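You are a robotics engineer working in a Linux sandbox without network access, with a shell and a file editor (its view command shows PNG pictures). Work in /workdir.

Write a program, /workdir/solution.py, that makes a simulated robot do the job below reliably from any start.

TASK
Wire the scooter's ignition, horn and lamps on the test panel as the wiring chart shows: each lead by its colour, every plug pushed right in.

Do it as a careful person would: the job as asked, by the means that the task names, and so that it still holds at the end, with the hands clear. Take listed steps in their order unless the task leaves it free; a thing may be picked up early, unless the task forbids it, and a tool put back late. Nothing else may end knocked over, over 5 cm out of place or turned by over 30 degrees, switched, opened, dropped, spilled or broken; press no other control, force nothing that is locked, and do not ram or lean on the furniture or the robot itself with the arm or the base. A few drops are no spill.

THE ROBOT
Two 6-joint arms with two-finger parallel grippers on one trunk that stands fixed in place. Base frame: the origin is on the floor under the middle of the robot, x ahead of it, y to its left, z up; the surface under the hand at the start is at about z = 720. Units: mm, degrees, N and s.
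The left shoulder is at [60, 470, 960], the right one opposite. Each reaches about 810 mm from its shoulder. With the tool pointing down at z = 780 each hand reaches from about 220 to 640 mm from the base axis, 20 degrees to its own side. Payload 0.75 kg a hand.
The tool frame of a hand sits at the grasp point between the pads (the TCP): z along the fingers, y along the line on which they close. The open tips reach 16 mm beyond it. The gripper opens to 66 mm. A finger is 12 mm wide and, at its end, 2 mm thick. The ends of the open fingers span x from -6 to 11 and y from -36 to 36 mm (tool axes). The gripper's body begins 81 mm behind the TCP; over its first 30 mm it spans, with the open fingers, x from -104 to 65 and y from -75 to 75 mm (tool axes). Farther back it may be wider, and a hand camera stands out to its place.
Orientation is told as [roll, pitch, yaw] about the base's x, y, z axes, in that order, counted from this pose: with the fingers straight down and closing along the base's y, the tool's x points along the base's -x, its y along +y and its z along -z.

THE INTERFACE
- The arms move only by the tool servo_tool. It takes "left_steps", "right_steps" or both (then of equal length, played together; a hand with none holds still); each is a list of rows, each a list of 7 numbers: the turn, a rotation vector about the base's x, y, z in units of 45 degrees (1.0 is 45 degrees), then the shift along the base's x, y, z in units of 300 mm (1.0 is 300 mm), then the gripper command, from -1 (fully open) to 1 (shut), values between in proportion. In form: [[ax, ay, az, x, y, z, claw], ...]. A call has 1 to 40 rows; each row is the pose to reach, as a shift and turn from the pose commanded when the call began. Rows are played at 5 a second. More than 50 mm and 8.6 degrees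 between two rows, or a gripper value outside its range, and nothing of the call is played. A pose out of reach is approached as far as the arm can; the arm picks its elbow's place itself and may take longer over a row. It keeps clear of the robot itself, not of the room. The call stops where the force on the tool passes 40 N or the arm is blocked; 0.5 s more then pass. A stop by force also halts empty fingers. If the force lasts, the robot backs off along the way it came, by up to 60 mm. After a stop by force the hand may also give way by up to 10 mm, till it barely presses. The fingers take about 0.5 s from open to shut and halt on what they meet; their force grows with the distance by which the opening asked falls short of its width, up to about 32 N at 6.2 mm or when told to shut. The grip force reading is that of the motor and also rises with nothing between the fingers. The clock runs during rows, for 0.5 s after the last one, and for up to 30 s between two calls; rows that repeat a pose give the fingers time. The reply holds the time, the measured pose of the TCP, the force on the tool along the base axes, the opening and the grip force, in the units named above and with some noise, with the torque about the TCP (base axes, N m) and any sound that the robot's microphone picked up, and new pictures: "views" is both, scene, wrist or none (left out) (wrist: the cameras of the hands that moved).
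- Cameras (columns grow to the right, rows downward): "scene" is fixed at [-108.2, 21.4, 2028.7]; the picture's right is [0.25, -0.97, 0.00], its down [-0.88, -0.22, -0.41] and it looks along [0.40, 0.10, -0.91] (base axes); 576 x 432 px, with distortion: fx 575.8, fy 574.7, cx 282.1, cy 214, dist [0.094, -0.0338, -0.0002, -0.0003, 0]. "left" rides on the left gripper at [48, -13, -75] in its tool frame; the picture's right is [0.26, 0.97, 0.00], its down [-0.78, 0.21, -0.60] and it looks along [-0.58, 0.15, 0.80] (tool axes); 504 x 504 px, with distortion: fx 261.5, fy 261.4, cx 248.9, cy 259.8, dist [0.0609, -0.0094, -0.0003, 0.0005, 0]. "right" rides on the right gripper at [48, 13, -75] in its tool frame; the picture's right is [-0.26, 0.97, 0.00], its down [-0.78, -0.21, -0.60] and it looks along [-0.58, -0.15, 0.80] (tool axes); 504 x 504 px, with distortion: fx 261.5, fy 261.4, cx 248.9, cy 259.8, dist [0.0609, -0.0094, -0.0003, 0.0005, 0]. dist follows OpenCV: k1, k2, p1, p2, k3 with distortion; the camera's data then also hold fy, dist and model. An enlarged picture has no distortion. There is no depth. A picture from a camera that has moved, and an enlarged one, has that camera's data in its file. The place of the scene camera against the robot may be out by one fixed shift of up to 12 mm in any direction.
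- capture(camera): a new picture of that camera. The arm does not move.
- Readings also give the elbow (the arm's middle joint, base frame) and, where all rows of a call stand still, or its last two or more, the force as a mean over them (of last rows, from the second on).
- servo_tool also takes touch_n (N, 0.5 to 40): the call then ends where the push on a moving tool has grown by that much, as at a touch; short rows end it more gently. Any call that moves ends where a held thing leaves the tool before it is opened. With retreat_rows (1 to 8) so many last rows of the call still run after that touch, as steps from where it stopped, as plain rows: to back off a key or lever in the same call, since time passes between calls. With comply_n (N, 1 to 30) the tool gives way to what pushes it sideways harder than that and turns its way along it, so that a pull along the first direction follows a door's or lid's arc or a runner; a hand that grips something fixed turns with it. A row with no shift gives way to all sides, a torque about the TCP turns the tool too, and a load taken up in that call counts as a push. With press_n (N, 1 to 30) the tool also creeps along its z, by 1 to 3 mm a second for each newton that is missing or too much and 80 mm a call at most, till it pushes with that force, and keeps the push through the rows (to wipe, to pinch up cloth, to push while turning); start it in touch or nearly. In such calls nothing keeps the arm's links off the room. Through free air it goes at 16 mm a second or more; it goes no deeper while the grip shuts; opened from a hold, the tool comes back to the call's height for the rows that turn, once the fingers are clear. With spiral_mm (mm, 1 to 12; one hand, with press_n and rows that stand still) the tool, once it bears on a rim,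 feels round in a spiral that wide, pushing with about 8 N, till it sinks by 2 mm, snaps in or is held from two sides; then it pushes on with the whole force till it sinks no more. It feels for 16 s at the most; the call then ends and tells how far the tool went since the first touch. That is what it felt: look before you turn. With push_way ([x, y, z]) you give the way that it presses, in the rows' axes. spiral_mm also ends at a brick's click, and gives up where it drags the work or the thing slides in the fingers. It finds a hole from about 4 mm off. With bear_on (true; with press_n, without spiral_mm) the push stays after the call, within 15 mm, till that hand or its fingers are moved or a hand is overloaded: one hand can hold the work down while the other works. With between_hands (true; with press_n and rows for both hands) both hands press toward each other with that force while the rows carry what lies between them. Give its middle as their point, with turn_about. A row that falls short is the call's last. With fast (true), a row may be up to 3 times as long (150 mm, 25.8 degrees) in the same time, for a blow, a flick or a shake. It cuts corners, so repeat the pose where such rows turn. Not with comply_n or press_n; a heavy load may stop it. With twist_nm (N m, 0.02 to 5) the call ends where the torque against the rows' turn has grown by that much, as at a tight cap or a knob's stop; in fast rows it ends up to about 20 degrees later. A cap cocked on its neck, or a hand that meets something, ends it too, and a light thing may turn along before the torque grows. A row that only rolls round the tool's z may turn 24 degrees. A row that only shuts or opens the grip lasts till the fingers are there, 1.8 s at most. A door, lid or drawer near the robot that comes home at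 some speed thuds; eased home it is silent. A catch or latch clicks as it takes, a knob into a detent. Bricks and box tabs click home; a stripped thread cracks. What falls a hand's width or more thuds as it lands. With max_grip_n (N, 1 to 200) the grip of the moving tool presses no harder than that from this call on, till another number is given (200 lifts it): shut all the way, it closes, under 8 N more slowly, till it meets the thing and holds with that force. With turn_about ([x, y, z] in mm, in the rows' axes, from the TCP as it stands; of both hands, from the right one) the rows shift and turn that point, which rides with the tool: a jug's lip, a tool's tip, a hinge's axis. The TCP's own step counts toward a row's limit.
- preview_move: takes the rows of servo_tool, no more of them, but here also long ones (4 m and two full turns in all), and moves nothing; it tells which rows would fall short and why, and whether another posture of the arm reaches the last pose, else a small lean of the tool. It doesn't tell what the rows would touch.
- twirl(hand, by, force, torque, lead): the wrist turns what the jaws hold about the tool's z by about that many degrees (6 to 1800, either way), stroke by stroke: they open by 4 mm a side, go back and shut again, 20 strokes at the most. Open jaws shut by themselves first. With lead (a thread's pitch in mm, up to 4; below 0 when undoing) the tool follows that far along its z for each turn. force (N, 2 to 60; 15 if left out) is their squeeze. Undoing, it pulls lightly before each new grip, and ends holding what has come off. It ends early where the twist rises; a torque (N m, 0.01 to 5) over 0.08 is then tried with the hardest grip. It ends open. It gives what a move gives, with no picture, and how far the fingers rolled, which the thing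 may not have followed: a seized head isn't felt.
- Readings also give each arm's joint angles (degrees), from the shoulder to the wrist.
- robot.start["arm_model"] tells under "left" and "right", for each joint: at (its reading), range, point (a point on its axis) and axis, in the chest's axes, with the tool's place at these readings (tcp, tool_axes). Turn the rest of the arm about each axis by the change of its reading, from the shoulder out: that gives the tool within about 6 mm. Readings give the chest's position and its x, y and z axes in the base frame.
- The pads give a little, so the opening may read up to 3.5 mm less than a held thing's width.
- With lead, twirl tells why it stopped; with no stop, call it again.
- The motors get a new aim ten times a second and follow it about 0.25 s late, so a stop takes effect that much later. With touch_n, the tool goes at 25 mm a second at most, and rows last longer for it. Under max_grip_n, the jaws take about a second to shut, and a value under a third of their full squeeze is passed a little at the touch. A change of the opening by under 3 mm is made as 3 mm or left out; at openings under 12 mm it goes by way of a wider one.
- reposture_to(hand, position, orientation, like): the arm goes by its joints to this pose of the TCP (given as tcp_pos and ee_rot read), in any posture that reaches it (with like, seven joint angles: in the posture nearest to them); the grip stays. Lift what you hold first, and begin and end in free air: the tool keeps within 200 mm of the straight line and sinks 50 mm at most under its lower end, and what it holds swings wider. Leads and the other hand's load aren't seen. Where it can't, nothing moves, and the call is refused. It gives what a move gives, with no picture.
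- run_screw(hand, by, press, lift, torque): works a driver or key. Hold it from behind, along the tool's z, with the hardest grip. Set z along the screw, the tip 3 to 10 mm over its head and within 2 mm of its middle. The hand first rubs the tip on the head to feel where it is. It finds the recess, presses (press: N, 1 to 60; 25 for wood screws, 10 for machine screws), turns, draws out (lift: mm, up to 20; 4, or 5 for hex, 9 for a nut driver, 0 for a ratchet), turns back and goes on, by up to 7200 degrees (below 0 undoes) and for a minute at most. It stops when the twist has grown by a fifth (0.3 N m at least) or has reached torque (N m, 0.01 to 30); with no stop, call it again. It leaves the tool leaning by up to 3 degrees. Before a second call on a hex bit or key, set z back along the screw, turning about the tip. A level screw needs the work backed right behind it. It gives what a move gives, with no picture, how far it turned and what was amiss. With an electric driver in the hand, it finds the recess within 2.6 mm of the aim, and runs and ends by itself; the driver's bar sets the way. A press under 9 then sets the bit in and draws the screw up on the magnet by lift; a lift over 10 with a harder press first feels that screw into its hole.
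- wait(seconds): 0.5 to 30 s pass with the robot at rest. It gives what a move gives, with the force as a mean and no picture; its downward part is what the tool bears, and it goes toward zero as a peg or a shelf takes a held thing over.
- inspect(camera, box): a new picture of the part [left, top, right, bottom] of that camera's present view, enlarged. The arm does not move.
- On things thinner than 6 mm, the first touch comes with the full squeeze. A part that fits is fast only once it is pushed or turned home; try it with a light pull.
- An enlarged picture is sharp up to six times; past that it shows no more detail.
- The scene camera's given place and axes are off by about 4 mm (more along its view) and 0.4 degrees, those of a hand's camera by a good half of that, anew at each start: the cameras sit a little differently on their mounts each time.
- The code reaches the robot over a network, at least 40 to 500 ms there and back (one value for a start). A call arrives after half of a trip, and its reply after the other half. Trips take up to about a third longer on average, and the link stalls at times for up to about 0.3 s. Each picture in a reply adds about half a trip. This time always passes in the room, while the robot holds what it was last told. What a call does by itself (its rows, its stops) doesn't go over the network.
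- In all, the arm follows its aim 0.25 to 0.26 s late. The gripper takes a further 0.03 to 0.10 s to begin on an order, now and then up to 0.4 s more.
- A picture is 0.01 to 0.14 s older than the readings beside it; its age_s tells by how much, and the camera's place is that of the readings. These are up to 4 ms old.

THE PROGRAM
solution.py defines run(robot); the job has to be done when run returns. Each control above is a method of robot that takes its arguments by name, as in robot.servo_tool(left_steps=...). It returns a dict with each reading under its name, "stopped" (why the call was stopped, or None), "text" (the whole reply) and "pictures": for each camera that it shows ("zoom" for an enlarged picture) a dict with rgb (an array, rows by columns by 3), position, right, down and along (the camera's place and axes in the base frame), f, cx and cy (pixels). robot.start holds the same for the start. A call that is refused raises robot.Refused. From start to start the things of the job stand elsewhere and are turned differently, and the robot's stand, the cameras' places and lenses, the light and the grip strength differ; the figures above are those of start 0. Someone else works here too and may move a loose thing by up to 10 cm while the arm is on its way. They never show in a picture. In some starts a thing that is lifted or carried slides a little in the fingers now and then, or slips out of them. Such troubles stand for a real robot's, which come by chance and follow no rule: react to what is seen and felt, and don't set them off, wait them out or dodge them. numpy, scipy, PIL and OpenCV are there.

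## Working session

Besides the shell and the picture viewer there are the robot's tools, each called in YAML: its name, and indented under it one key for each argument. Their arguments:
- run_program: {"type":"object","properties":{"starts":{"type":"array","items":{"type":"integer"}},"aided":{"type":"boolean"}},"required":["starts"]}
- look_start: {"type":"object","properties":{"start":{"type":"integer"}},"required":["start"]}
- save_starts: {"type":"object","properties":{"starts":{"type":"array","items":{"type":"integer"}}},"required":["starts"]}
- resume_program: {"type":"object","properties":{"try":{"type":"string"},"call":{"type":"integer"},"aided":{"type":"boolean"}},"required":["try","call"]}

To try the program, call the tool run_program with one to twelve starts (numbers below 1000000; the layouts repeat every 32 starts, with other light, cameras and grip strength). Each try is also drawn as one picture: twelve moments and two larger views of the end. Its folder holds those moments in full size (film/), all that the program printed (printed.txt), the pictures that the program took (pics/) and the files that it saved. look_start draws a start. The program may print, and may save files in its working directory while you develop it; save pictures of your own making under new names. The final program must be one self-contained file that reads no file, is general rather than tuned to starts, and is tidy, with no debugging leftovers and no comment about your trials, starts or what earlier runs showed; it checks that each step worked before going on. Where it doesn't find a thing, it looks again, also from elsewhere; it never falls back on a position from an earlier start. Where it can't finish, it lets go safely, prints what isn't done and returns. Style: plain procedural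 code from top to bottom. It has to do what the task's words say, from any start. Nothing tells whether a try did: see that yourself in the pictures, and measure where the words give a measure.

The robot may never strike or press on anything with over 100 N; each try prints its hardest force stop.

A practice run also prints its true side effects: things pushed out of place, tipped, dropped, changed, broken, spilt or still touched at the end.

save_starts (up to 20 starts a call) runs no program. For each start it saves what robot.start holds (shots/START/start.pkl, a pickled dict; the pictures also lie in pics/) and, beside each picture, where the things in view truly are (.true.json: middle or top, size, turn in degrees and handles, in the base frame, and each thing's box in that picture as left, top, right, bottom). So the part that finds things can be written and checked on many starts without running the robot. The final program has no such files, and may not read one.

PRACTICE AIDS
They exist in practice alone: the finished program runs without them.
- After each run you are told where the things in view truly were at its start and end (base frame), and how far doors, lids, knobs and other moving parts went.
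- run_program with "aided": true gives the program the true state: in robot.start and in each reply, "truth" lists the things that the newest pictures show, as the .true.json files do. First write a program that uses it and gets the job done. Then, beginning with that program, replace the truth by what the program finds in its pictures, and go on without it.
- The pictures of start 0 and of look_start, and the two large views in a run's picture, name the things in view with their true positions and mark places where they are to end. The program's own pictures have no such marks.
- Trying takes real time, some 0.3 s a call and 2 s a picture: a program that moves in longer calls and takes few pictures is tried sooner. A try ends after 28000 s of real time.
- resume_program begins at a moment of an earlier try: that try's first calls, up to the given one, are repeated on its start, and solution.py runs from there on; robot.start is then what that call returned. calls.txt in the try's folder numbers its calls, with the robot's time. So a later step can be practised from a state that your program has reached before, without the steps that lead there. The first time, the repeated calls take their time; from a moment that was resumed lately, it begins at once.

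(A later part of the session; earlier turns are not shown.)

View /workdir/tmp/m.png

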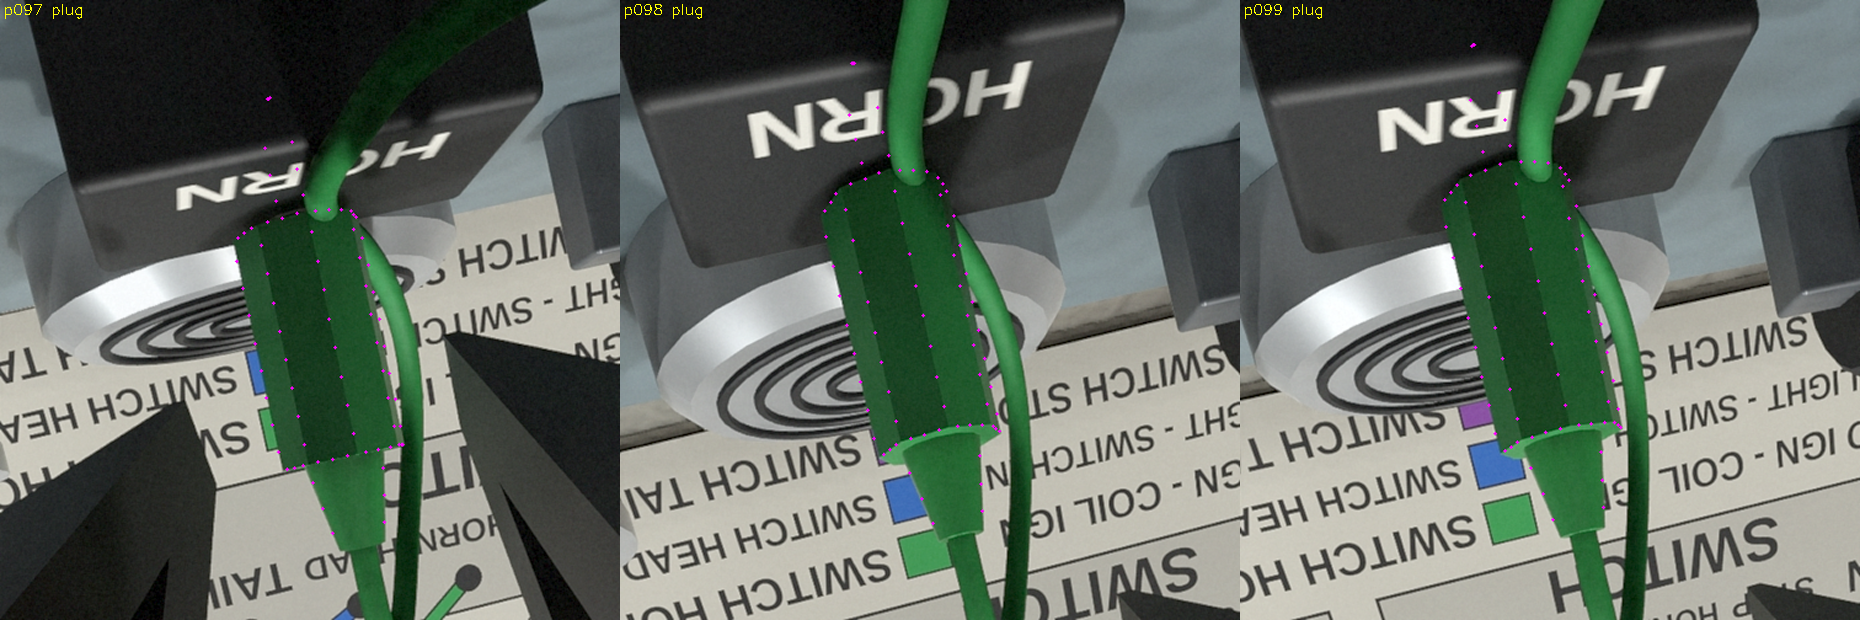

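```bash
cd /workdir && wc -l core.py panel.py plug.py job.py dev.py && cat mk.sh && cat job.py
```

```text
  263 core.py
  212 panel.py
  208 plug.py
  763 job.py
   31 dev.py
 1477 total
#!/bin/bash
# mk.sh exp.py [statefile]
cd /workdir
cat core.py panel.py plug.py $( [ -f job.py ] && echo job.py ) dev.py > solution.py
if [ -n "$2" ]; then python3 -c "
import base64,zlib;print('DATA =',repr(base64.b64encode(zlib.compress(open('$2','rb').read())).decode()))" >> solution.py; fi
cat $1 >> solution.py
python3 -m py_compile solution.py


# ---------------------------------------------------------------- the wiring chart

# Each lead and its two sockets, in the order in which they are wired, and where to begin the search for its first plug.
WIRING = [('red', ('MAGNETO IGN', 'COIL IGN'), (60, 255)),
          ('yellow', ('MAGNETO LIGHT', 'SWITCH IN'), (20, 255)),
          ('white', ('COIL STOP', 'SWITCH STOP'), (-70, 255)),
          ('green', ('HORN HORN', 'SWITCH HORN'), (60, -255)),
          ('blue', ('HEADLAMP HEAD', 'SWITCH HEAD'), (-25, -255)),
          ('purple', ('TAIL LAMP TAIL', 'SWITCH TAIL'), (-118, -255))]

# These leads cross aslant from the far row to these sockets of the near one, so their loops could sag over sockets that are still empty.
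CROSSING = {'white': 'SWITCH STOP', 'green': 'SWITCH HORN', 'blue': 'SWITCH HEAD'}


# ---------------------------------------------------------------- room to move

# Upright shapes: x, y, half length, half width, rounding and top.
FIXTURES = [
    (0, 0, 2000, 2000, 0, BOARD_Z), (0, 0, *PLATE_HALF, 0, PLATE_Z),
    (-4, 142, 14, 39.5, 0, 0), (-4, 42, 14, 39.5, 0, 0), (-4, -50, 14, 21.5, 0, 0), (-4, -140, 14, 21.5, 0, 0),  # socket blocks
    (-72, 35, 14, 99.5, 0, 0), (-72, -115, 14, 21.5, 0, 0),
    (58, 142, 44, 44, 44, 10), (56, 42, 17, 35, 0, 14), (80, 42, 15, 8, 0, 8), (58, -50, 36, 36, 36, 0),  # magneto, coil, horn
    (58, -140, 44, 44, 44, 24), (-70, -163, 16, 22, 0, 2), (-70, 163, 19, 24, 0, 10),  # lamps, switch
    (0, 200, 20, 5, 0, -28), (0, -200, 20, 5, 0, -28), (110, 0, 5, 20, 0, -28), (-110, 0, 5, 20, 0, -28),  # cleats
    (265, 0, 100, 330, 0, -10), (276, 0, 100, 330, 0, 40), (289, 0, 100, 330, 0, 100), (305, 0, 100, 330, 0, 220),  # chart
    (0, 770, 2000, 200, 0, 2000), (220, -740, 300, 300, 0, 200)]  # wall, engine
TRUNK = (0, 0, 172, 600, 0, 885)


def lattice(xs, ys, zs):
    return np.stack(np.meshgrid(xs, ys, zs), -1).reshape(-1, 3).astype(float)


def hand_points(opening):
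    """Points on the fingers, the gripper's body, the two cameras and the wrist, in the tool's frame."""
    sections = np.array([(-81, -30, 25, 2, 40), (-30, -18, 16, 2, 25), (-6, -9.3, 12.2, 1, 14), (16, -1.4, 8.9, 0, 2)])
    parts = []
    for z in (16, 11, 5, -2, -10, -20, -32, -45, -60):
        back, front, inner, outer = (np.interp(z, sections[:, 0], column) for column in sections.T[1:])
        parts.append(lattice([back, front], np.outer([-1, 1], np.array([inner, outer]) + opening / 2).ravel(), z))
    across = np.linspace(-1, 1, 5)
    return np.vstack(parts + [
        lattice([-30, 25], np.linspace(-75, 75, 13), [-81, -125]), lattice([-35, 35], [-35, 35], [-160, -200]),
        lattice([36, 48], 20 * across, -72), lattice([50, 66], 30 * across, [-81, -110]),
        lattice([-55, -80], 25 * across, -81), lattice(-104, 25 * across, [-96, -130])])


def distance_to(shapes, points):
    s = np.reshape(shapes, (-1, 6))
    d = np.abs(points[:, None, :2] - s[:, :2]) - s[:, 2:4] + s[:, 4:5]
    flat = norm(d.clip(0), axis=2) + d.max(2).clip(None, 0) - s[:, 4]
    high = points[:, None, 2] - s[:, 5]
    return np.where((flat > 0) & (high > 0), np.hypot(flat, high), np.maximum(flat, high)).min(1, initial=1e3)


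def seated_shapes(top):
    return [(*SOCKETS[socket][:2], 7, 7, 7, top) for socket in state['seated']]


def awkwardness(hand, T, points):
    """A price for a pose: it grows toward the joints' limits and toward things, and is endless beyond them."""
    panel = nudge(state['x'][:6])
    q = inverse(hand, panel @ T) - state['x'][arm_part(hand)][OFFSET]
    slack = np.minimum(q - LIMITS[0], LIMITS[1] - q)
    if slack.min() < 0:
        return np.inf
    placed, reach = apply(T, points), norm(points - FINGERTIP, axis=1)
    room = np.minimum(distance_to(FIXTURES + seated_shapes(36), placed), distance_to([TRUNK], apply(panel, placed))) - 0.04 * reach
    if room.min() < 0:
        return np.inf
    crowded = (1 - room / (1 + 0.08 * reach)).clip(0).max()
    brushed = (1 - distance_to(seated_shapes(75), placed) / 15).clip(0, 1).max()
    return ((1 - slack / [20, 20, 20, 20, 27, 20]).clip(0) ** 2).sum() * 4 + crowded * 4 + brushed * 2


def raised(T, height):
    return frame(p=height * UP) @ T


def above(T, points, level):
    """The pose lifted, if need be, till all the points are at this level."""
    return raised(T, max(0, level - apply(T, points)[:, 2].min()))


def holding(hand):
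    return state[hand]['opening'] == 0 and 9 < state[hand]['gap'] < 16


def way_up(hand, q, points, level):
    """Joint readings from q straight up till the points are at this level. The tool stays parallel unless the wrist would bend through."""
    start = true_tool(hand, q)
    path = [q] + line(hand, start, above(start, points, level), 20)
    if min(step[4] for step in path) < min(q[4] - 2, 16) or np.abs(np.diff(path, axis=0)).max() > 20:
        path = [bring_to(hand, q, true_tool(hand, step)[:3, 3]) for step in path]
    return path


def travel(hand, T, level=110, load=()):
    """Go to T by way of a level that the hand and its load stay above."""
    points = np.vstack([hand_points(state[hand]['opening']), *load])
    for _ in range(3):
        up, down = (way_up(hand, q, points, level) for q in (state[hand]['q'], joints_for(hand, T)))
        first, last = up[-1], down[-1]
        start, end = (true_tool(hand, q)[:3, 3] for q in (first, last))
        n = int(max(np.abs(last - first).max() / 7, norm(end - start) / 35)) + 1
        across = []
        for s in np.arange(1, n) / n:
            q = first + (last - first) * s
            pose = frame(true_tool(hand, q)[:3, :3], start + (end - start) * s)
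            across.append(bring_to(hand, q, above(pose, points, level)[:3, 3]))
        follow(hand, up[1:] + across + down[::-1], hold=1)
        if norm(tool(hand)[:3, 3] - T[:3, 3]) < 20:
            return True
        note(hand, 'SHORT', T[:3, 3])  # DEBUG
        if len(load) and not holding(hand):
            break
    return False


def right_wrist(hand):
    """If the wrist has bent through to its other side, lift the hand and bring the arm back to its usual posture."""
    robot = state['robot']
    if state['reply'][hand + '_joint angles'][5] < 0:
        note(hand, 'FLIPPED')  # DEBUG
        glide(hand, above(tool(hand), hand_points(66), 200))
        take_readings(robot.reposture_to(hand=hand, position=[310, -440 * SIDE[hand], SOCKET_HEIGHT + 260], orientation=[0, 0, 0],
                                         like=robot.start[hand + '_joint angles']))


def park(hand):
    right_wrist(hand)
    state[hand]['opening'] = 66.0
    travel(hand, inv(nudge(state['x'][:6])) @ frame(attitude(0, 0), (310, -440 * SIDE[hand], SOCKET_HEIGHT + 260)), 140)


def call_up(hand):
    """Make this the hand at work, with the other one out of its way."""
    if state['at work'] not in (None, hand):
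        park(state['at work'])
    right_wrist(hand)
    state['at work'] = hand


def outward(hand, point):
    return heading_of(apply(nudge(state['x'][:6]), point) - state[hand]['shoulder'])


# ---------------------------------------------------------------- getting to know the arms

def viewpoint(target, R, distance):
    return frame(R, np.array(target, float) - distance * R[:, 2] - 10 * R[:, 0])


def learn_arm(hand):
    """Look at the panel from several sides, to learn where the arm, its camera and its fingers truly are."""
    call_up(hand)
    pics = []
    side = -SIDE[hand]
    for (x, y), swing, tilt, distance in [((-30, 90), 30, 0, 190), ((-30, 20), 80, 25, 90), ((-30, 40), 85, 50, 80),
                                          ((-30, 100), -25, 0, 100), ((-10, 130), 115, -35, 90), ((-30, 40), 0, 35, 110)]:
        target = np.array([x, y * side, 0])
        options = [viewpoint(target, attitude(outward(hand, target) + side * swing * s, tilt + more), distance)
                   for s in (1, 0.75, 0.5, 0.25, 0) for more in (0, -15, 15, 30, 45)]
        T = next((T for T in options if awkwardness(hand, T, hand_points(66)) < 3), None)
        if T is not None:
            travel(hand, T, 60)
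            pics.append(look(hand))
            note(hand, 'learn', pics[-1]['marks'], pic=pics[-1])  # DEBUG
            if not pics[0]['marks']:
                return False
    if sum(pic['marks'] > 0 for pic in pics) < 3:
        return False
    find_fingers(hand, pics)
    return True


# ---------------------------------------------------------------- finding plugs

LOOKOUTS = [(x, y, BOARD_Z) for y in (260, -260, 100, -100, 370, -370) for x in (-110, 50)] + [(-140, 0, BOARD_Z)]


def close_up(hand, point, half):
    """An enlarged picture of what lies within so many mm of a point."""
    arm = state[hand]
    T = tool(hand) @ tool_camera(hand)
    pic = dict(f=262, cx=252, cy=252, T=T)
    size = np.clip(half * pic['f'] / max(apply(inv(T), point)[2], 30), 42, 250)
    corner = np.clip(pixels(pic, point) - size, 0, 504 - 2 * size)
    pic = dict(state['robot'].inspect(camera=hand, box=[int(b) for b in (*corner, *(corner + 2 * size))])['pictures']['zoom'])
    arm['q'] = inverse(hand, camera_frame(pic) @ inv(arm['mount']))
    return dict(pic, T=tool(hand) @ tool_camera(hand))


def measure_plug(hand, colour, P, doubt, sway, least=0.62):
    """The pose of the plug that should be near P, or None if too few of its edges are seen."""
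    pic = close_up(hand, P[:3, 3], 30 + 2 * doubt)
    ray = unit(P[:3, 3] - pic['T'][:3, 3])
    rough, score = match_plug([pic], colour, P, doubt * np.eye(3) + 1.5 * doubt * np.outer(ray, ray), sway)
    fits = []
    for start, rounds in ((P, 0), (rough, 0), (rough, 2), (P, 2)):
        if all(share < least + 0.18 for _, share in fits):
            fits.append(fit_plug(pic, start, rounds))
    P, share = max(fits, key=lambda fit: fit[1])
    note(hand, 'plug', colour, score, share, P[:3, 3], P[:3, 2], pic=pic, plug=P)  # DEBUG
    return P if share > least else None


def mouth(socket):
    return np.array([*SOCKETS[socket][:2], 0.0])


def standing_plug(socket, short=0):
    return plug_frame(mouth(socket) + (BODY + short) * UP, -UP)


def sockets_of(colour):
    return [socket for socket, lead in state['seated'].items() if lead == colour]


def stands_in(P, sockets):
    return any(norm(P[:3, 3] - mouth(socket) - BODY * UP) < 16 and P[2, 2] < -0.5 for socket in sockets)


def overlook(target, turned, slant=0):
    """Bring the nearer hand's camera over a place and take a picture."""
    options = [(awkwardness(hand, T, hand_points(66)) + abs(tilt - slant) / 15 + abs(swing - turned) / 20 + (hand != state['at work']) * 2
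                + SIDE[hand] * target[1] / 100, hand, T)
               for hand in SIDE for swing in range(-120, 121, 30) for tilt in (0, -15, 15, 30, 45)
               for T in [above(viewpoint(target, attitude(outward(hand, target) + swing, tilt), 180), hand_points(66), 120)]]
    price, hand, T = min(options, key=lambda option: option[0])
    if price == np.inf:
        return None
    call_up(hand)
    state[hand]['opening'] = 66.0
    travel(hand, T)
    return look(hand)


def find_loose_plugs(colour, socket):
    """The plugs of a colour that are not known to be in a socket; the search begins where the lead was last seen."""
    near = state['last seen'][colour]
    views = [(near, 0), (near, 60), (near, -60)] + [(place, 0) for place in sorted(LOOKOUTS, key=lambda place: norm(place - near))]
    found, wanted = [], 2 - len(sockets_of(colour))
    for n, (target, turned) in enumerate(views):
        if len(found) == wanted or (found and n >= 3):
            break
        pic = overlook(np.array(target, float), turned)
        if pic is None:
            continue
        note(pic['hand'], 'overlook', target, pic['marks'], pic=pic)  # DEBUG
        roughs = [rough for rough in spot_plugs(pic, colour) if not stands_in(rough, state['seated'])][:5]
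        if socket in state['tried'] and norm(target[:2] - mouth(socket)[:2]) < 100:
            roughs.append(standing_plug(socket, 3))
        for rough in roughs:
            if len(found) < wanted and all(norm(rough[:3, 3] - other[:3, 3]) > 10 for other in found):
                P = measure_plug(pic['hand'], colour, rough, 4, 0.3)
                if P is not None and not stands_in(P, state['seated']) and all(norm(P[:3, 3] - other[:3, 3]) > 10 for other in found):
                    found.append(P)
    return found


# ---------------------------------------------------------------- taking hold

GOOD_ANGLES, RELEASE = (50, 56, 61), 26


def grasp_pose(P, angle, lean=0, shallow=0):
    """The tool's pose on a plug, with this angle between fingers and pin, leaning to the side about the plug's axis."""
    R = turn([0, -angle, 0])
    fingertip = np.array([shallow - 4.7 + 5.15 * abs(R[2, 2]), 0, 3])
    return plug_frame(P[:3, 3], P[:3, 2]) @ frame(turn([0, 0, lean])) @ frame(R, fingertip - R @ FINGERTIP)


def hover(G, height):
    """The grasp drawn back so that the plug stays in the plane between the fingers."""
    return frame(p=height * unit(UP - G[:3, 1] * G[2, 1] - 0.2 * G[:3, 2])) @ G


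def upright(H, socket, height, heading):
    """The tool's pose that holds the plug over a socket with the pin's tip at a height. H is the plug's pose in the hand."""
    plug = plug_frame((*SOCKETS[socket][:2], height + PIN_TIP), -UP, -zyz(heading, 90)[:, 2])
    return plug @ inv(plug_frame(H[:3, 3], H[:3, 2], -UP))


def plan_insertion(hand, H, socket):
    """The price and the heading of the easiest way to put the held plug into the socket."""
    if not 35 < np.degrees(np.arccos(H[2, 2])) < 66:
        return np.inf, 0
    points = hand_points(RELEASE)
    return min((max(awkwardness(hand, upright(H, socket, z, heading), points) for z in (-15, 30)) + abs(wrap(heading - 25)) / 60, heading)
               for heading in range(-130, 131, 5))


def ideal_hold(angle):
    """The pose in the hand of a plug that is held as planned."""
    return inv(grasp_pose(np.eye(4), angle)) @ plug_frame((0, 0, 0), UP)


def insertion_price(hand, angle, socket):
    """What it will cost to put a plug that is held at this angle straight into the socket.
    The right arm is too far away to lean the last plug of a crossing lead well."""
    key = hand, angle, socket, len(state['seated'])
    if key not in state['prices']:
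        state['prices'][key] = plan_insertion(hand, ideal_hold(angle), socket)[0] + abs(angle - GOOD_ANGLES[0]) / 6
    return state['prices'][key] + 5 * (hand == 'right' and socket in CROSSING.values())


def plan_grasp(hand, P, socket):
    """The price and the figures of the best grasp on a plug; one that has to be followed by a second grasp costs more."""
< truncated lines 327-471 >
...ing the leads in order

def leaning_pose(hand, place, heading, way, lean):
    """The easiest pose of the tool that has the held plug at a place, with about this heading, and its tail leaning about that way."""
    H, points = state[hand]['plug'], hand_points(0)
    options = []
    for swing, veer, more in lattice(range(-60, 46, 15), (-20, 0, 20), (-15, 0, 15)):
        R = turn((lean + more) * zyz(way + veer + 90, 90)[:, 2]) @ upright(H, 'HORN HORN', 0, heading + swing)[:3, :3]
        T = frame(R, place - R @ H[:3, 3])
        options.append((awkwardness(hand, T, points) + abs(swing) / 40 + abs(veer) / 40 + abs(more) / 20, T))
    price, T = min(options, key=lambda option: option[0])
    return T if price < np.inf else None


def wave(hand, places, level, *lean):
    """Take the held plug through these places with its tail leaning; the way to the first one keeps above a level."""
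    for T in [leaning_pose(hand, place, *lean) for place in places]:
        note(hand, 'wave', None if T is None else ((T @ state[hand]['plug'])[:3, 3], heading_of(-(T @ state[hand]['plug'])[:3, 2])))  # DEBUG
        if T is not None and holding(hand):
            travel(hand, T, level, [FINGERTIP])
            level = -100
            if state.get('watch'): scene((-60, 0, 80), 300)  # DEBUG


def hang_out(hand, colour, socket):
    """Lift the lead clear of the board and set its free end down in front of the panel, where it is easy to take."""
    y = SOCKETS[socket][1]
    landing = np.array([-145, np.clip(min(100 - state['x'][4], 20), y + 20, y + 110), BOARD_Z])
    arc = np.array([(-28, 5, 316), (-20, -9, 245), (5, -77, 216), (27, -140, 161)])
    wave(hand, [np.r_[tool(hand)[:2, 3], 280], *(landing + arc)], -100, 70, 110, 35)
    state['last seen'][colour] = landing


def lay_loop(hand, socket, other):
    """Stretch the lead and bring its second plug down leaning, so that the loop falls away from the sockets that are still empty."""
    span = mouth(socket) - mouth(other)
    back = np.cross(unit(span), UP)
    stretch = min(norm(span) + 45, 170)
    top = mouth(other) + stretch * unit(span) + (20 + np.sqrt(190 ** 2 - stretch ** 2)) * UP
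    places = [top + 15 * back, mouth(socket) + 20 * back + 70 * UP, mouth(socket) + 50 * UP]
    wave(hand, places, 90, plan_insertion(hand, state[hand]['plug'], socket)[1], heading_of(back), 50)


# ---------------------------------------------------------------- plugging in

FINGER_CORNER = np.array([8.9, 0.0, 16.0])


def steer(hand, point, place):
    follow(hand, [bring_to(hand, state[hand]['q'], place, point)], hold=1)


def touch_down(hand, tip, target):
    """Steer the pin down onto the socket's mouth. It aims a little short, since the arm slides outward as it presses."""
    target = target - 1.1 * zyz(outward(hand, target), 90)[:, 2]
    trail = [apply(tool(hand), tip) - target]  # DEBUG
    for height in (6, 4, 3, 3, 3, 3):
        miss = apply(tool(hand), tip) - target
        if norm(miss[:2]) > 0.9 or miss[2] > 4.5:
            steer(hand, tip, target + height * UP)
            trail.append(apply(tool(hand), tip) - target)  # DEBUG
    for height in (-1, -3):
        steer(hand, tip, target + height * UP)
        trail.append(apply(tool(hand), tip) - target)  # DEBUG
    note(hand, 'enter', *trail[-4:])  # DEBUG


def push(hand, point, place, forces, closing, width=0.35):
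    """Press a point of the tool down, harder each round, with a closing round after a snap, and ease off. Tells whether it snapped.
    The push rocks round, since a plug jams unless it stands straight; only the light rounds are used far above the place."""
    arm = state[hand]
    out = zyz(outward(hand, place), 90)[:, 2]
    aim, snaps, bias = arm['q'] + arm['slack'], state['snaps'], 0
    miss = apply(tool(hand), point) - place
    trail = ['B']  # DEBUG
    for force in forces:
        if miss[2] < 4.5 if force < 6 else miss[2] > 7:
            continue
        last = state['snaps'] > snaps
        force = closing if last else force
        q = bring_to(hand, arm['q'], place + max(miss[2] - 4, 0) * UP, point)
        sway = [min(force / 2, 6) * (np.sin(a) * out + width * np.cos(a) * np.cross(UP, out)) for a in -np.arange(7) * np.pi / 3] + [0]
        aims = [q + yielding(hand, q, point, side + bias * out - force * UP) for side in sway]
        done = play(hand, aims, aim)
        aim = aims[-1] if done else arm['q']
        miss = apply(tool(hand), point) - place
        bias = np.clip(bias - 2 * (miss @ out + 0.08 * force), -4, 4)
        trail += [force, np.array([miss @ out, miss @ np.cross(UP, out), miss[2] + place[2]]), round(arm['force'][2]), '*' * (state['snaps'] - snaps)]  # DEBUG
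        if last or not done or norm(miss[:2]) > 4 or norm(arm['force']) > 34 or (miss[2] < -2.5 and state['snaps'] == snaps):
            break
    note(hand, 'pushed', *trail)  # DEBUG
    play(hand, [(aim + arm['q']) / 2, arm['q']], aim)
    arm['slack'] = np.zeros(6)
    return state['snaps'] > snaps


def shortfall(hand, colour, socket):
    """How far the plug that stands in the socket is from being right down, or None if none is seen there."""
    P = measure_plug(hand, colour, standing_plug(socket, 1), 2, 0.1, least=0.52)
    if P is None or P[2, 2] > -0.95:
        return None
    eye = (tool(hand) @ tool_camera(hand))[:3, 3] - mouth(socket)
    ray = P[:3, 3] - mouth(socket) - eye
    centre = eye - ray * (eye[:2] @ ray[:2]) / (ray[:2] @ ray[:2])
    return centre[2] - BODY if norm(centre[:2]) < 3 and norm(centre - eye - ray) < 0.06 * norm(ray) else None


def withdraw(hand):
    """Draw the fingers back along themselves, since a finger that rises under the arch of a lead catches on it."""
    poses = [tool(hand) @ frame(p=-back * UP) for back in (32, 22, 12)]
    T = next((T for T in poses if awkwardness(hand, T, hand_points(RELEASE)) < np.inf), poses[-1])
    note(hand, 'withdraw', norm(T[:3, 3] - tool(hand)[:3, 3]))  # DEBUG
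    glide(hand, T, step=12, hold=0)


def see_home(hand, colour, socket, snapped):
    """With the open fingers just behind a socket: tell whether a plug stands in it, and note whether that is right down.
    If it is not, it is pushed by its tail, where the fingers cannot slide."""
    lowest = np.inf
    for attempt in range(5):
        short = shortfall(hand, colour, socket)
        note(hand, 'short', short)  # DEBUG
        home = snapped if short is None else short < 0.1 + 0.25 * snapped + 0.15 * attempt
        if home or attempt == 4:
            state['seated'][socket], state['home'][socket] = colour, home
            break
        lowest = min(lowest, 4 if short is None else short)
        place = mouth(socket) + 1.5 * unit(tool(hand)[:3, 2] * [1, 1, 0]) + (2 * BODY + 1.5 + lowest) * UP
        for back in (8, 3, 0, 0):
            steer(hand, FINGER_CORNER + back * UP, place + back / 2 * UP)
        set_opening(hand, 0, rows=4)
        if state[hand]['gap'] < 3:
            let_go(hand)
            break
        forces = (12, 17, 22, 25, 27, 28, 28)
        snapped |= push(hand, FINGER_CORNER, place * [1, 1, 0] + (2 * BODY + 3) * UP, forces, 25, 0.35 if attempt == 0 else 0.8)
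        let_go(hand)
        look(hand)
    withdraw(hand)
    return socket in state['seated']


def best_way_to(socket):
    """The price, the heading and the hand of the easiest way to a plug that stands in the socket."""
    return min((*plan_insertion(hand, ideal_hold(GOOD_ANGLES[0]), socket), hand) for hand in SIDE)


def push_again(colour, socket):
    """Go with the better placed hand to a plug that may stand too high in its socket, and tell whether it is there."""
    state['seated'].pop(socket, None)
    price, heading, hand = best_way_to(socket)
    if price == np.inf:
        state['seated'][socket], state['home'][socket] = colour, False
        return True
    call_up(hand)
    state[hand]['opening'] = RELEASE
    T = upright(ideal_hold(GOOD_ANGLES[0]), socket, -4, heading)
    travel(hand, T @ frame(p=-35 * UP))
    look(hand)
    glide(hand, T @ frame(p=-14 * UP), step=8)
    look(hand)
    return see_home(hand, colour, socket, False)


def insert(hand, colour, socket):
    """Carry the held plug to the socket and push it in, and tell whether it stands there."""
    arm = state[hand]
    for along, across in ((0, 0), (0, 0), (1.5, 0), (-1.5, 0), (0, 1.5), (0, -1.5)):
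        price, heading = plan_insertion(hand, arm['plug'], socket)
        note(hand, 'insertion', price, heading)  # DEBUG
        if price == np.inf or not carry(hand, colour, upright(arm['plug'], socket, 22, heading)):
            return False
        glide(hand, upright(arm['plug'], socket, 10, heading), step=8)
        pic = look(hand, (90, 0, 410, 320))
        note(hand, 'over', pic['marks'], pic=pic)  # DEBUG
        if not check_hold(hand, colour):
            return False
        if awkwardness(hand, upright(arm['plug'], socket, -15, heading), hand_points(RELEASE)) == np.inf:
            continue
        state['tried'].add(socket)
        tip = apply(arm['plug'], PIN_TIP * UP)
        touch_down(hand, tip, mouth(socket) + turn([0, 0, heading]) @ [along, across, 0])
        firm = not arm['shallow'] and bool(price < 2)
        snapped = push(hand, tip, mouth(socket) - 11 * UP, (3, 4, 5, 9, 13) + (17, 20, 22) * firm, 17 if firm else 13)
        if snapped or (apply(tool(hand), tip)[2] < -4 and check_hold(hand, colour) and apply(tool(hand) @ arm['plug'], PIN_TIP * UP)[2] < -6):
            let_go(hand)
            if not snapped and best_way_to(socket)[0] < price - 1.5:
                withdraw(hand)
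                return push_again(colour, socket)
            return see_home(hand, colour, socket, snapped)
        glide(hand, raised(tool(hand), 20), step=5)
        if not check_hold(hand, colour):
            return False
    return False


def connect(colour, socket):
    """Get a plug of this colour into the socket, and tell whether that worked."""
    for _ in range(7):
        plugs = find_loose_plugs(colour, socket)
        if any(stands_in(P, [socket]) for P in plugs) and push_again(colour, socket):
            return True
        if not plugs:
            return False
        prices = [min((plan_grasp(hand, P, socket)[0], hand) for hand in SIDE) for P in plugs]
        note('left', 'options', prices)  # DEBUG
        i = np.argmin([price + norm(P[:3, 3] - state['last seen'][colour]) / 3 for (price, _), P in zip(prices, plugs)])
        (price, hand), other = prices[i], plugs[i - 1][:3, 3]
        state['last seen'][colour] = other
        if price == np.inf:
            return False
        if not pick(hand, colour, plugs[i], socket):
            continue
        if plan_insertion(hand, state[hand]['plug'], socket)[0] < np.inf:
            if colour in CROSSING and sockets_of(colour):
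                lay_loop(hand, socket, *sockets_of(colour))
            elif colour in CROSSING:
                hang_out(hand, colour, socket)
            elif prices[i - 1][0] == np.inf:
                tow(hand, colour, other)
            if holding(hand) and insert(hand, colour, socket):
                return True
        if holding(hand):
            lay_down(hand, colour, socket)
        else:
            state['last seen'][colour] = np.r_[tool(hand)[:2, 3], PLATE_Z]
    return False


# ---------------------------------------------------------------- checking the work

def is_empty(pic, socket):
    """Whether the socket's ring shows, which a plug would cover."""
    score = match_mark(pic, pic['rgb'].astype(np.float32).mean(2), pic['T'], state['marks'][list(SOCKETS).index(socket)], 2, 3)
    return score is not None and score.max() > 0.8


def check_work():
    """Look at every plug once more, since work on its neighbours may have drawn it out, and push again those that are not home."""
    unseen = [socket for socket in state['seated'] if state['home'][socket]]
    faulty = [socket for socket in state['seated'] if socket not in unseen]
    for turned in (0, 60, -60):
        for y in (-100, 0, 110):
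            near = [socket for socket in unseen if abs(SOCKETS[socket][1] - y) < 65]
            pic = overlook(np.array([-35, y, BODY]), turned, 15) if near else None
            if pic is not None: note(pic['hand'], 'check', y, turned, pic['marks'], pic=pic)  # DEBUG
            for socket in near if pic is not None and pic['marks'] else ():
                short = np.inf if is_empty(pic, socket) else shortfall(pic['hand'], state['seated'][socket], socket)
                note(pic['hand'], 'checked', socket, short)  # DEBUG
                if short is not None:
                    unseen.remove(socket)
                    faulty += [socket] * int(short > 1.5)
    note('left', 'unseen', unseen, faulty)  # DEBUG
    for socket in faulty:
        state['last seen'][state['seated'][socket]] = mouth(socket)
        push_again(state['seated'][socket], socket)


# ---------------------------------------------------------------- the job

def find_panel():
    """Find the panel and learn both arms by it; if that fails, the arms are moved aside for another look."""
    for _ in range(3):
        state['x'] = np.r_[panel_from_afar(), np.zeros(60)]
        state['P'] = np.diag(np.r_[0.1, 0.1, 2, 15, 15, 1, ARM_SPREAD, ARM_SPREAD] ** 2)
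        if learn_arm('right') and learn_arm('left'):
            return True
        for hand in SIDE:
            park(hand)
    return False


def open_jobs():
    return [(colour, socket) for colour, sockets, _ in WIRING for socket in sockets if socket not in state['seated']]


def wire_panel():
    for _ in range(3):
        for colour, socket in open_jobs():
            ok = connect(colour, socket)  # DEBUG=connect(colour, socket)
            print('RESULT', colour, socket, ok, state['home'].get(socket)); scene((-20, 0, 30), 300); dump(socket.replace(' ', '_'))  # DEBUG
        check_work()
        if not open_jobs():
            return


def run(robot):
    start_up(robot)
    state.update({'marks': draw_marks(), 'seated': {}, 'home': {}, 'tried': set(), 'prices': {}, 'rests': {}, 'at work': 'right',
                  'last seen': {colour: np.array([*place, BOARD_Z]) for colour, _, place in WIRING}})
    try:
        if find_panel():
            dump('learnt')  # DEBUG
            wire_panel()
        else:
            print('The panel was not found.')
    except robot.Refused as reason:
        print('A move was refused:', reason)
    if holding(state['at work']):
        let_go(state['at work'])
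    park(state['at work'])
    for colour, sockets, _ in WIRING:
        for socket in sockets:
            if socket not in state['seated']:
                print(f'Not done: there is no {colour} plug in {socket}.')
            elif not state['home'][socket]:
                print(f'Not done: the {colour} plug in {socket} may not be right in.')
    scene((-20, 0, 30), 300); print(' ' * 3000)  # DEBUG
```

```bash
cd /workdir && sed -n 322,475p job.py
```

```text
                price = onward + shallow * 1.5 + 4 * (1 + G[2, 2])
                if price < best[0] and G[2, 2] < -0.45:
                    price += awkwardness(hand, G, points)
                    if price < best[0]:
                        best = price, (opening, angle, lean, shallow)
    return best


def check_hold(hand, colour):
    """Whether the fingers hold a plug. Its pose in the hand is measured anew, and kept unless a clearer view has shown the same."""
    arm = state[hand]
    if not holding(hand):
        note(hand, 'LOST')  # DEBUG
        return False
    pic = dict(close_up(hand, apply(tool(hand), FINGERTIP), 42), T=tool_camera(hand))
    fits = [fit_plug(pic, arm['plug'], 0)]
    if fits[0][1] < 0.75:
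        fits += [fit_plug(pic, H, 0) for H in search_fingers(pic, colour)]
    H, share = max(fits, key=lambda fit: fit[1])
    before, now = (pixels(pic, apply(pose, [PIN_TIP * UP, -BODY * UP])) for pose in (arm['plug'], H))
    moved = norm(now - before, axis=1).max() * norm(H[:3, 3] - pic['T'][:3, 3]) / pic['f']
    if share > 0.56 and (moved > 0.7 or share > min(arm['clearness'], 0.75) - 0.05):
        arm['plug'], arm['clearness'] = H, share
    note(hand, 'held', share, moved, arm['plug'] is H, arm['plug'][:3, 3], np.degrees(np.arccos(arm['plug'][2, 2])), pic=pic, plug=H)  # DEBUG
    return True


def let_go(hand):
    """Open a little and draw the fingers back."""
    set_opening(hand, RELEASE, rows=3)
    glide(hand, raised(tool(hand) @ frame(p=-14 * UP), 10), step=8, hold=0)


def close_on(hand, colour, P, G):
    """Go to the grasp G on the plug at P, take it and lift it; tells whether it came."""
    glide(hand, G, step=3)
    settle(hand, G, tolerance=1, tries=2)
    note(hand, 'down', twist(inv(G) @ tool(hand)))  # DEBUG
    set_opening(hand, 0, rows=4)
    state[hand].update(plug=inv(tool(hand)) @ P, clearness=0)
    glide(hand, raised(G, 30), step=12)
    return check_hold(hand, colour)


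def pick(hand, colour, P, socket):
    """Take the plug that was seen at P, and tell whether it came."""
    call_up(hand)
    for attempt in range(3):
        price, plan = plan_grasp(hand, P, socket)
        note(hand, 'grasp', price, plan, P[:3, 3], heading_of(P[:3, 2]))  # DEBUG
        if plan is None:
            return False
        state[hand]['opening'], *grip = plan
        planned = P
        if not travel(hand, hover(grasp_pose(P, *grip), 40), 110 if attempt == 0 else -100):
            return False
        P = measure_plug(hand, colour, P, 5, 0.2)
        if P is None:
            return False
        if norm(P[:3, 3] - planned[:3, 3]) < 6 and P[:3, 2] @ planned[:3, 2] > 0.99:
            break
    glide(hand, hover(grasp_pose(P, *grip), 9), step=10)
    P = measure_plug(hand, colour, P, 2, 0.1)
    state[hand]['shallow'] = grip[2] > 2
    return P is not None and close_on(hand, colour, P, grasp_pose(P, *grip))


def carry(hand, colour, T):
    """Bring the held plug to where the tool is at T, and tell whether it is there and still held."""
    H = state[hand]['plug']
    start, end = (apply(pose, H[:3, 3])[:2] for pose in (tool(hand), T))
    route = np.c_[np.linspace(start, end, 12), np.zeros(12)]
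    loops = [(*SOCKETS[socket][:2], 7, 7, 7, 1) for socket, lead in state['seated'].items() if lead != colour]
    level = 75 if distance_to(loops, route).min() < 35 else 40 if distance_to(FIXTURES[1:2], route + PLATE_Z * UP).min() < 10 else -20
    return travel(hand, T, level if norm(end - start) > 20 else -100, [apply(H, PIN_TIP * UP)]) and check_hold(hand, colour)


# ---------------------------------------------------------------- putting a plug down for a better hold

RESTS = [(-150, y) for y in range(-240, 241, 40)] + [(x, y) for x in (-90, -45, 0, 45, 90) for y in (-245, 245)]


def plan_rest(hand, colour, socket):
    """The tool's pose that puts the held plug on the board, at a new place from which a hand can take it well.
    If the other end is plugged in, the lead swings the plug back into line with itself, so it is laid that way."""
    H = state[hand]['plug']
    held = inv(plug_frame(H[:3, 3], H[:3, 2], -UP))
    here = apply(tool(hand), H[:3, 3])[:2]
    anchors = [SOCKETS[seat][:2] for seat in sockets_of(colour)]
    root = (anchors + [state['last seen'][colour][:2]])[0]
    leads = [place[:2] for lead, place in state['last seen'].items() if lead != colour and len(sockets_of(lead)) < 2]
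    points, best = hand_points(24), (np.inf, None)
    for place in np.array(RESTS):
        if any(norm(place - anchor) > 190 for anchor in anchors):
            continue
        cost = (norm(place - here) + norm(place - SOCKETS[socket][:2])) / 100
        cost += 8 * sum(norm((place - lead) * [1, 0.7]) < 78 for lead in leads)
        cost += 8 * sum(norm(place - used) < 50 for used in state['rests'].get(socket, ()))
        for swing in (-15, 0, 15) if anchors else range(-75, 76, 15):
            P = lying_plug(*place, BOARD_Z + RADIUS + 1, heading_of(place - root) + swing)
            price = cost + (swing / 45) ** 2
            if price < best[0]:
                price += awkwardness(hand, raised(P @ held, 3), points)
            if price < best[0]:
                price += min(30, *(insertion_price(taker, angle, socket) + awkwardness(taker, grasp_pose(P, angle), points) + (taker != hand)
                                   for taker in SIDE for angle in GOOD_ANGLES))
            if price < best[0]:
                best = price, P @ held
    note(hand, 'rest', best[0], None if best[1] is None else ((best[1] @ H)[:3, 3], heading_of((best[1] @ H)[:3, 2])))  # DEBUG
    return best[1]


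def tow(hand, colour, place):
    """Carry the held plug far enough from the lead's other end, which is out of reach at this place, to draw that after it."""
    points = hand_points(0)
    poses = [true_tool(hand, bring_to(hand, state[hand]['q'], (x, y, 70))) for x, y in RESTS]
    T = min(poses, key=lambda T: abs(norm(T[:2, 3] - place[:2]) - 310) / 10 + abs(T[1, 3] - place[1]) / 40 + min(awkwardness(hand, T, points), 99))
    note(hand, 'tow', T[:3, 3])  # DEBUG
    return carry(hand, colour, T)


def lay_down(hand, colour, socket):
    """Put the held plug on the board, to be taken again with a better hold."""
    T = plan_rest(hand, colour, socket)
    if T is None:
        glide(hand, raised(tool(hand), -60), step=5, touch_n=10)
    elif carry(hand, colour, raised(T, 20)):
        glide(hand, T, step=5)
        settle(hand, T, tolerance=1.5, tries=2)
    state['last seen'][colour] = apply(tool(hand), state[hand]['plug'][:3, 3])
    state['rests'].setdefault(socket, []).append(state['last seen'][colour][:2])
    let_go(hand)


# ---------------------------------------------------------------- keeping the leads in order

def leaning_pose(hand, place, heading, way, lean):
    """The easiest pose of the tool that has the held plug at a place, with about this heading, and its tail leaning about that way."""
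    H, points = state[hand]['plug'], hand_points(0)
    options = []
    for swing, veer, more in lattice(range(-60, 46, 15), (-20, 0, 20), (-15, 0, 15)):
        R = turn((lean + more) * zyz(way + veer + 90, 90)[:, 2]) @ upright(H, 'HORN HORN', 0, heading + swing)[:3, :3]
        T = frame(R, place - R @ H[:3, 3])
        options.append((awkwardness(hand, T, points) + abs(swing) / 40 + abs(veer) / 40 + abs(more) / 20, T))
    price, T = min(options, key=lambda option: option[0])
    return T if price < np.inf else None


def wave(hand, places, level, *lean):
    """Take the held plug through these places with its tail leaning; the way to the first one keeps above a level."""
    for T in [leaning_pose(hand, place, *lean) for place in places]:
        note(hand, 'wave', None if T is None else ((T @ state[hand]['plug'])[:3, 3], heading_of(-(T @ state[hand]['plug'])[:3, 2])))  # DEBUG
        if T is not None and holding(hand):
            travel(hand, T, level, [FINGERTIP])
```

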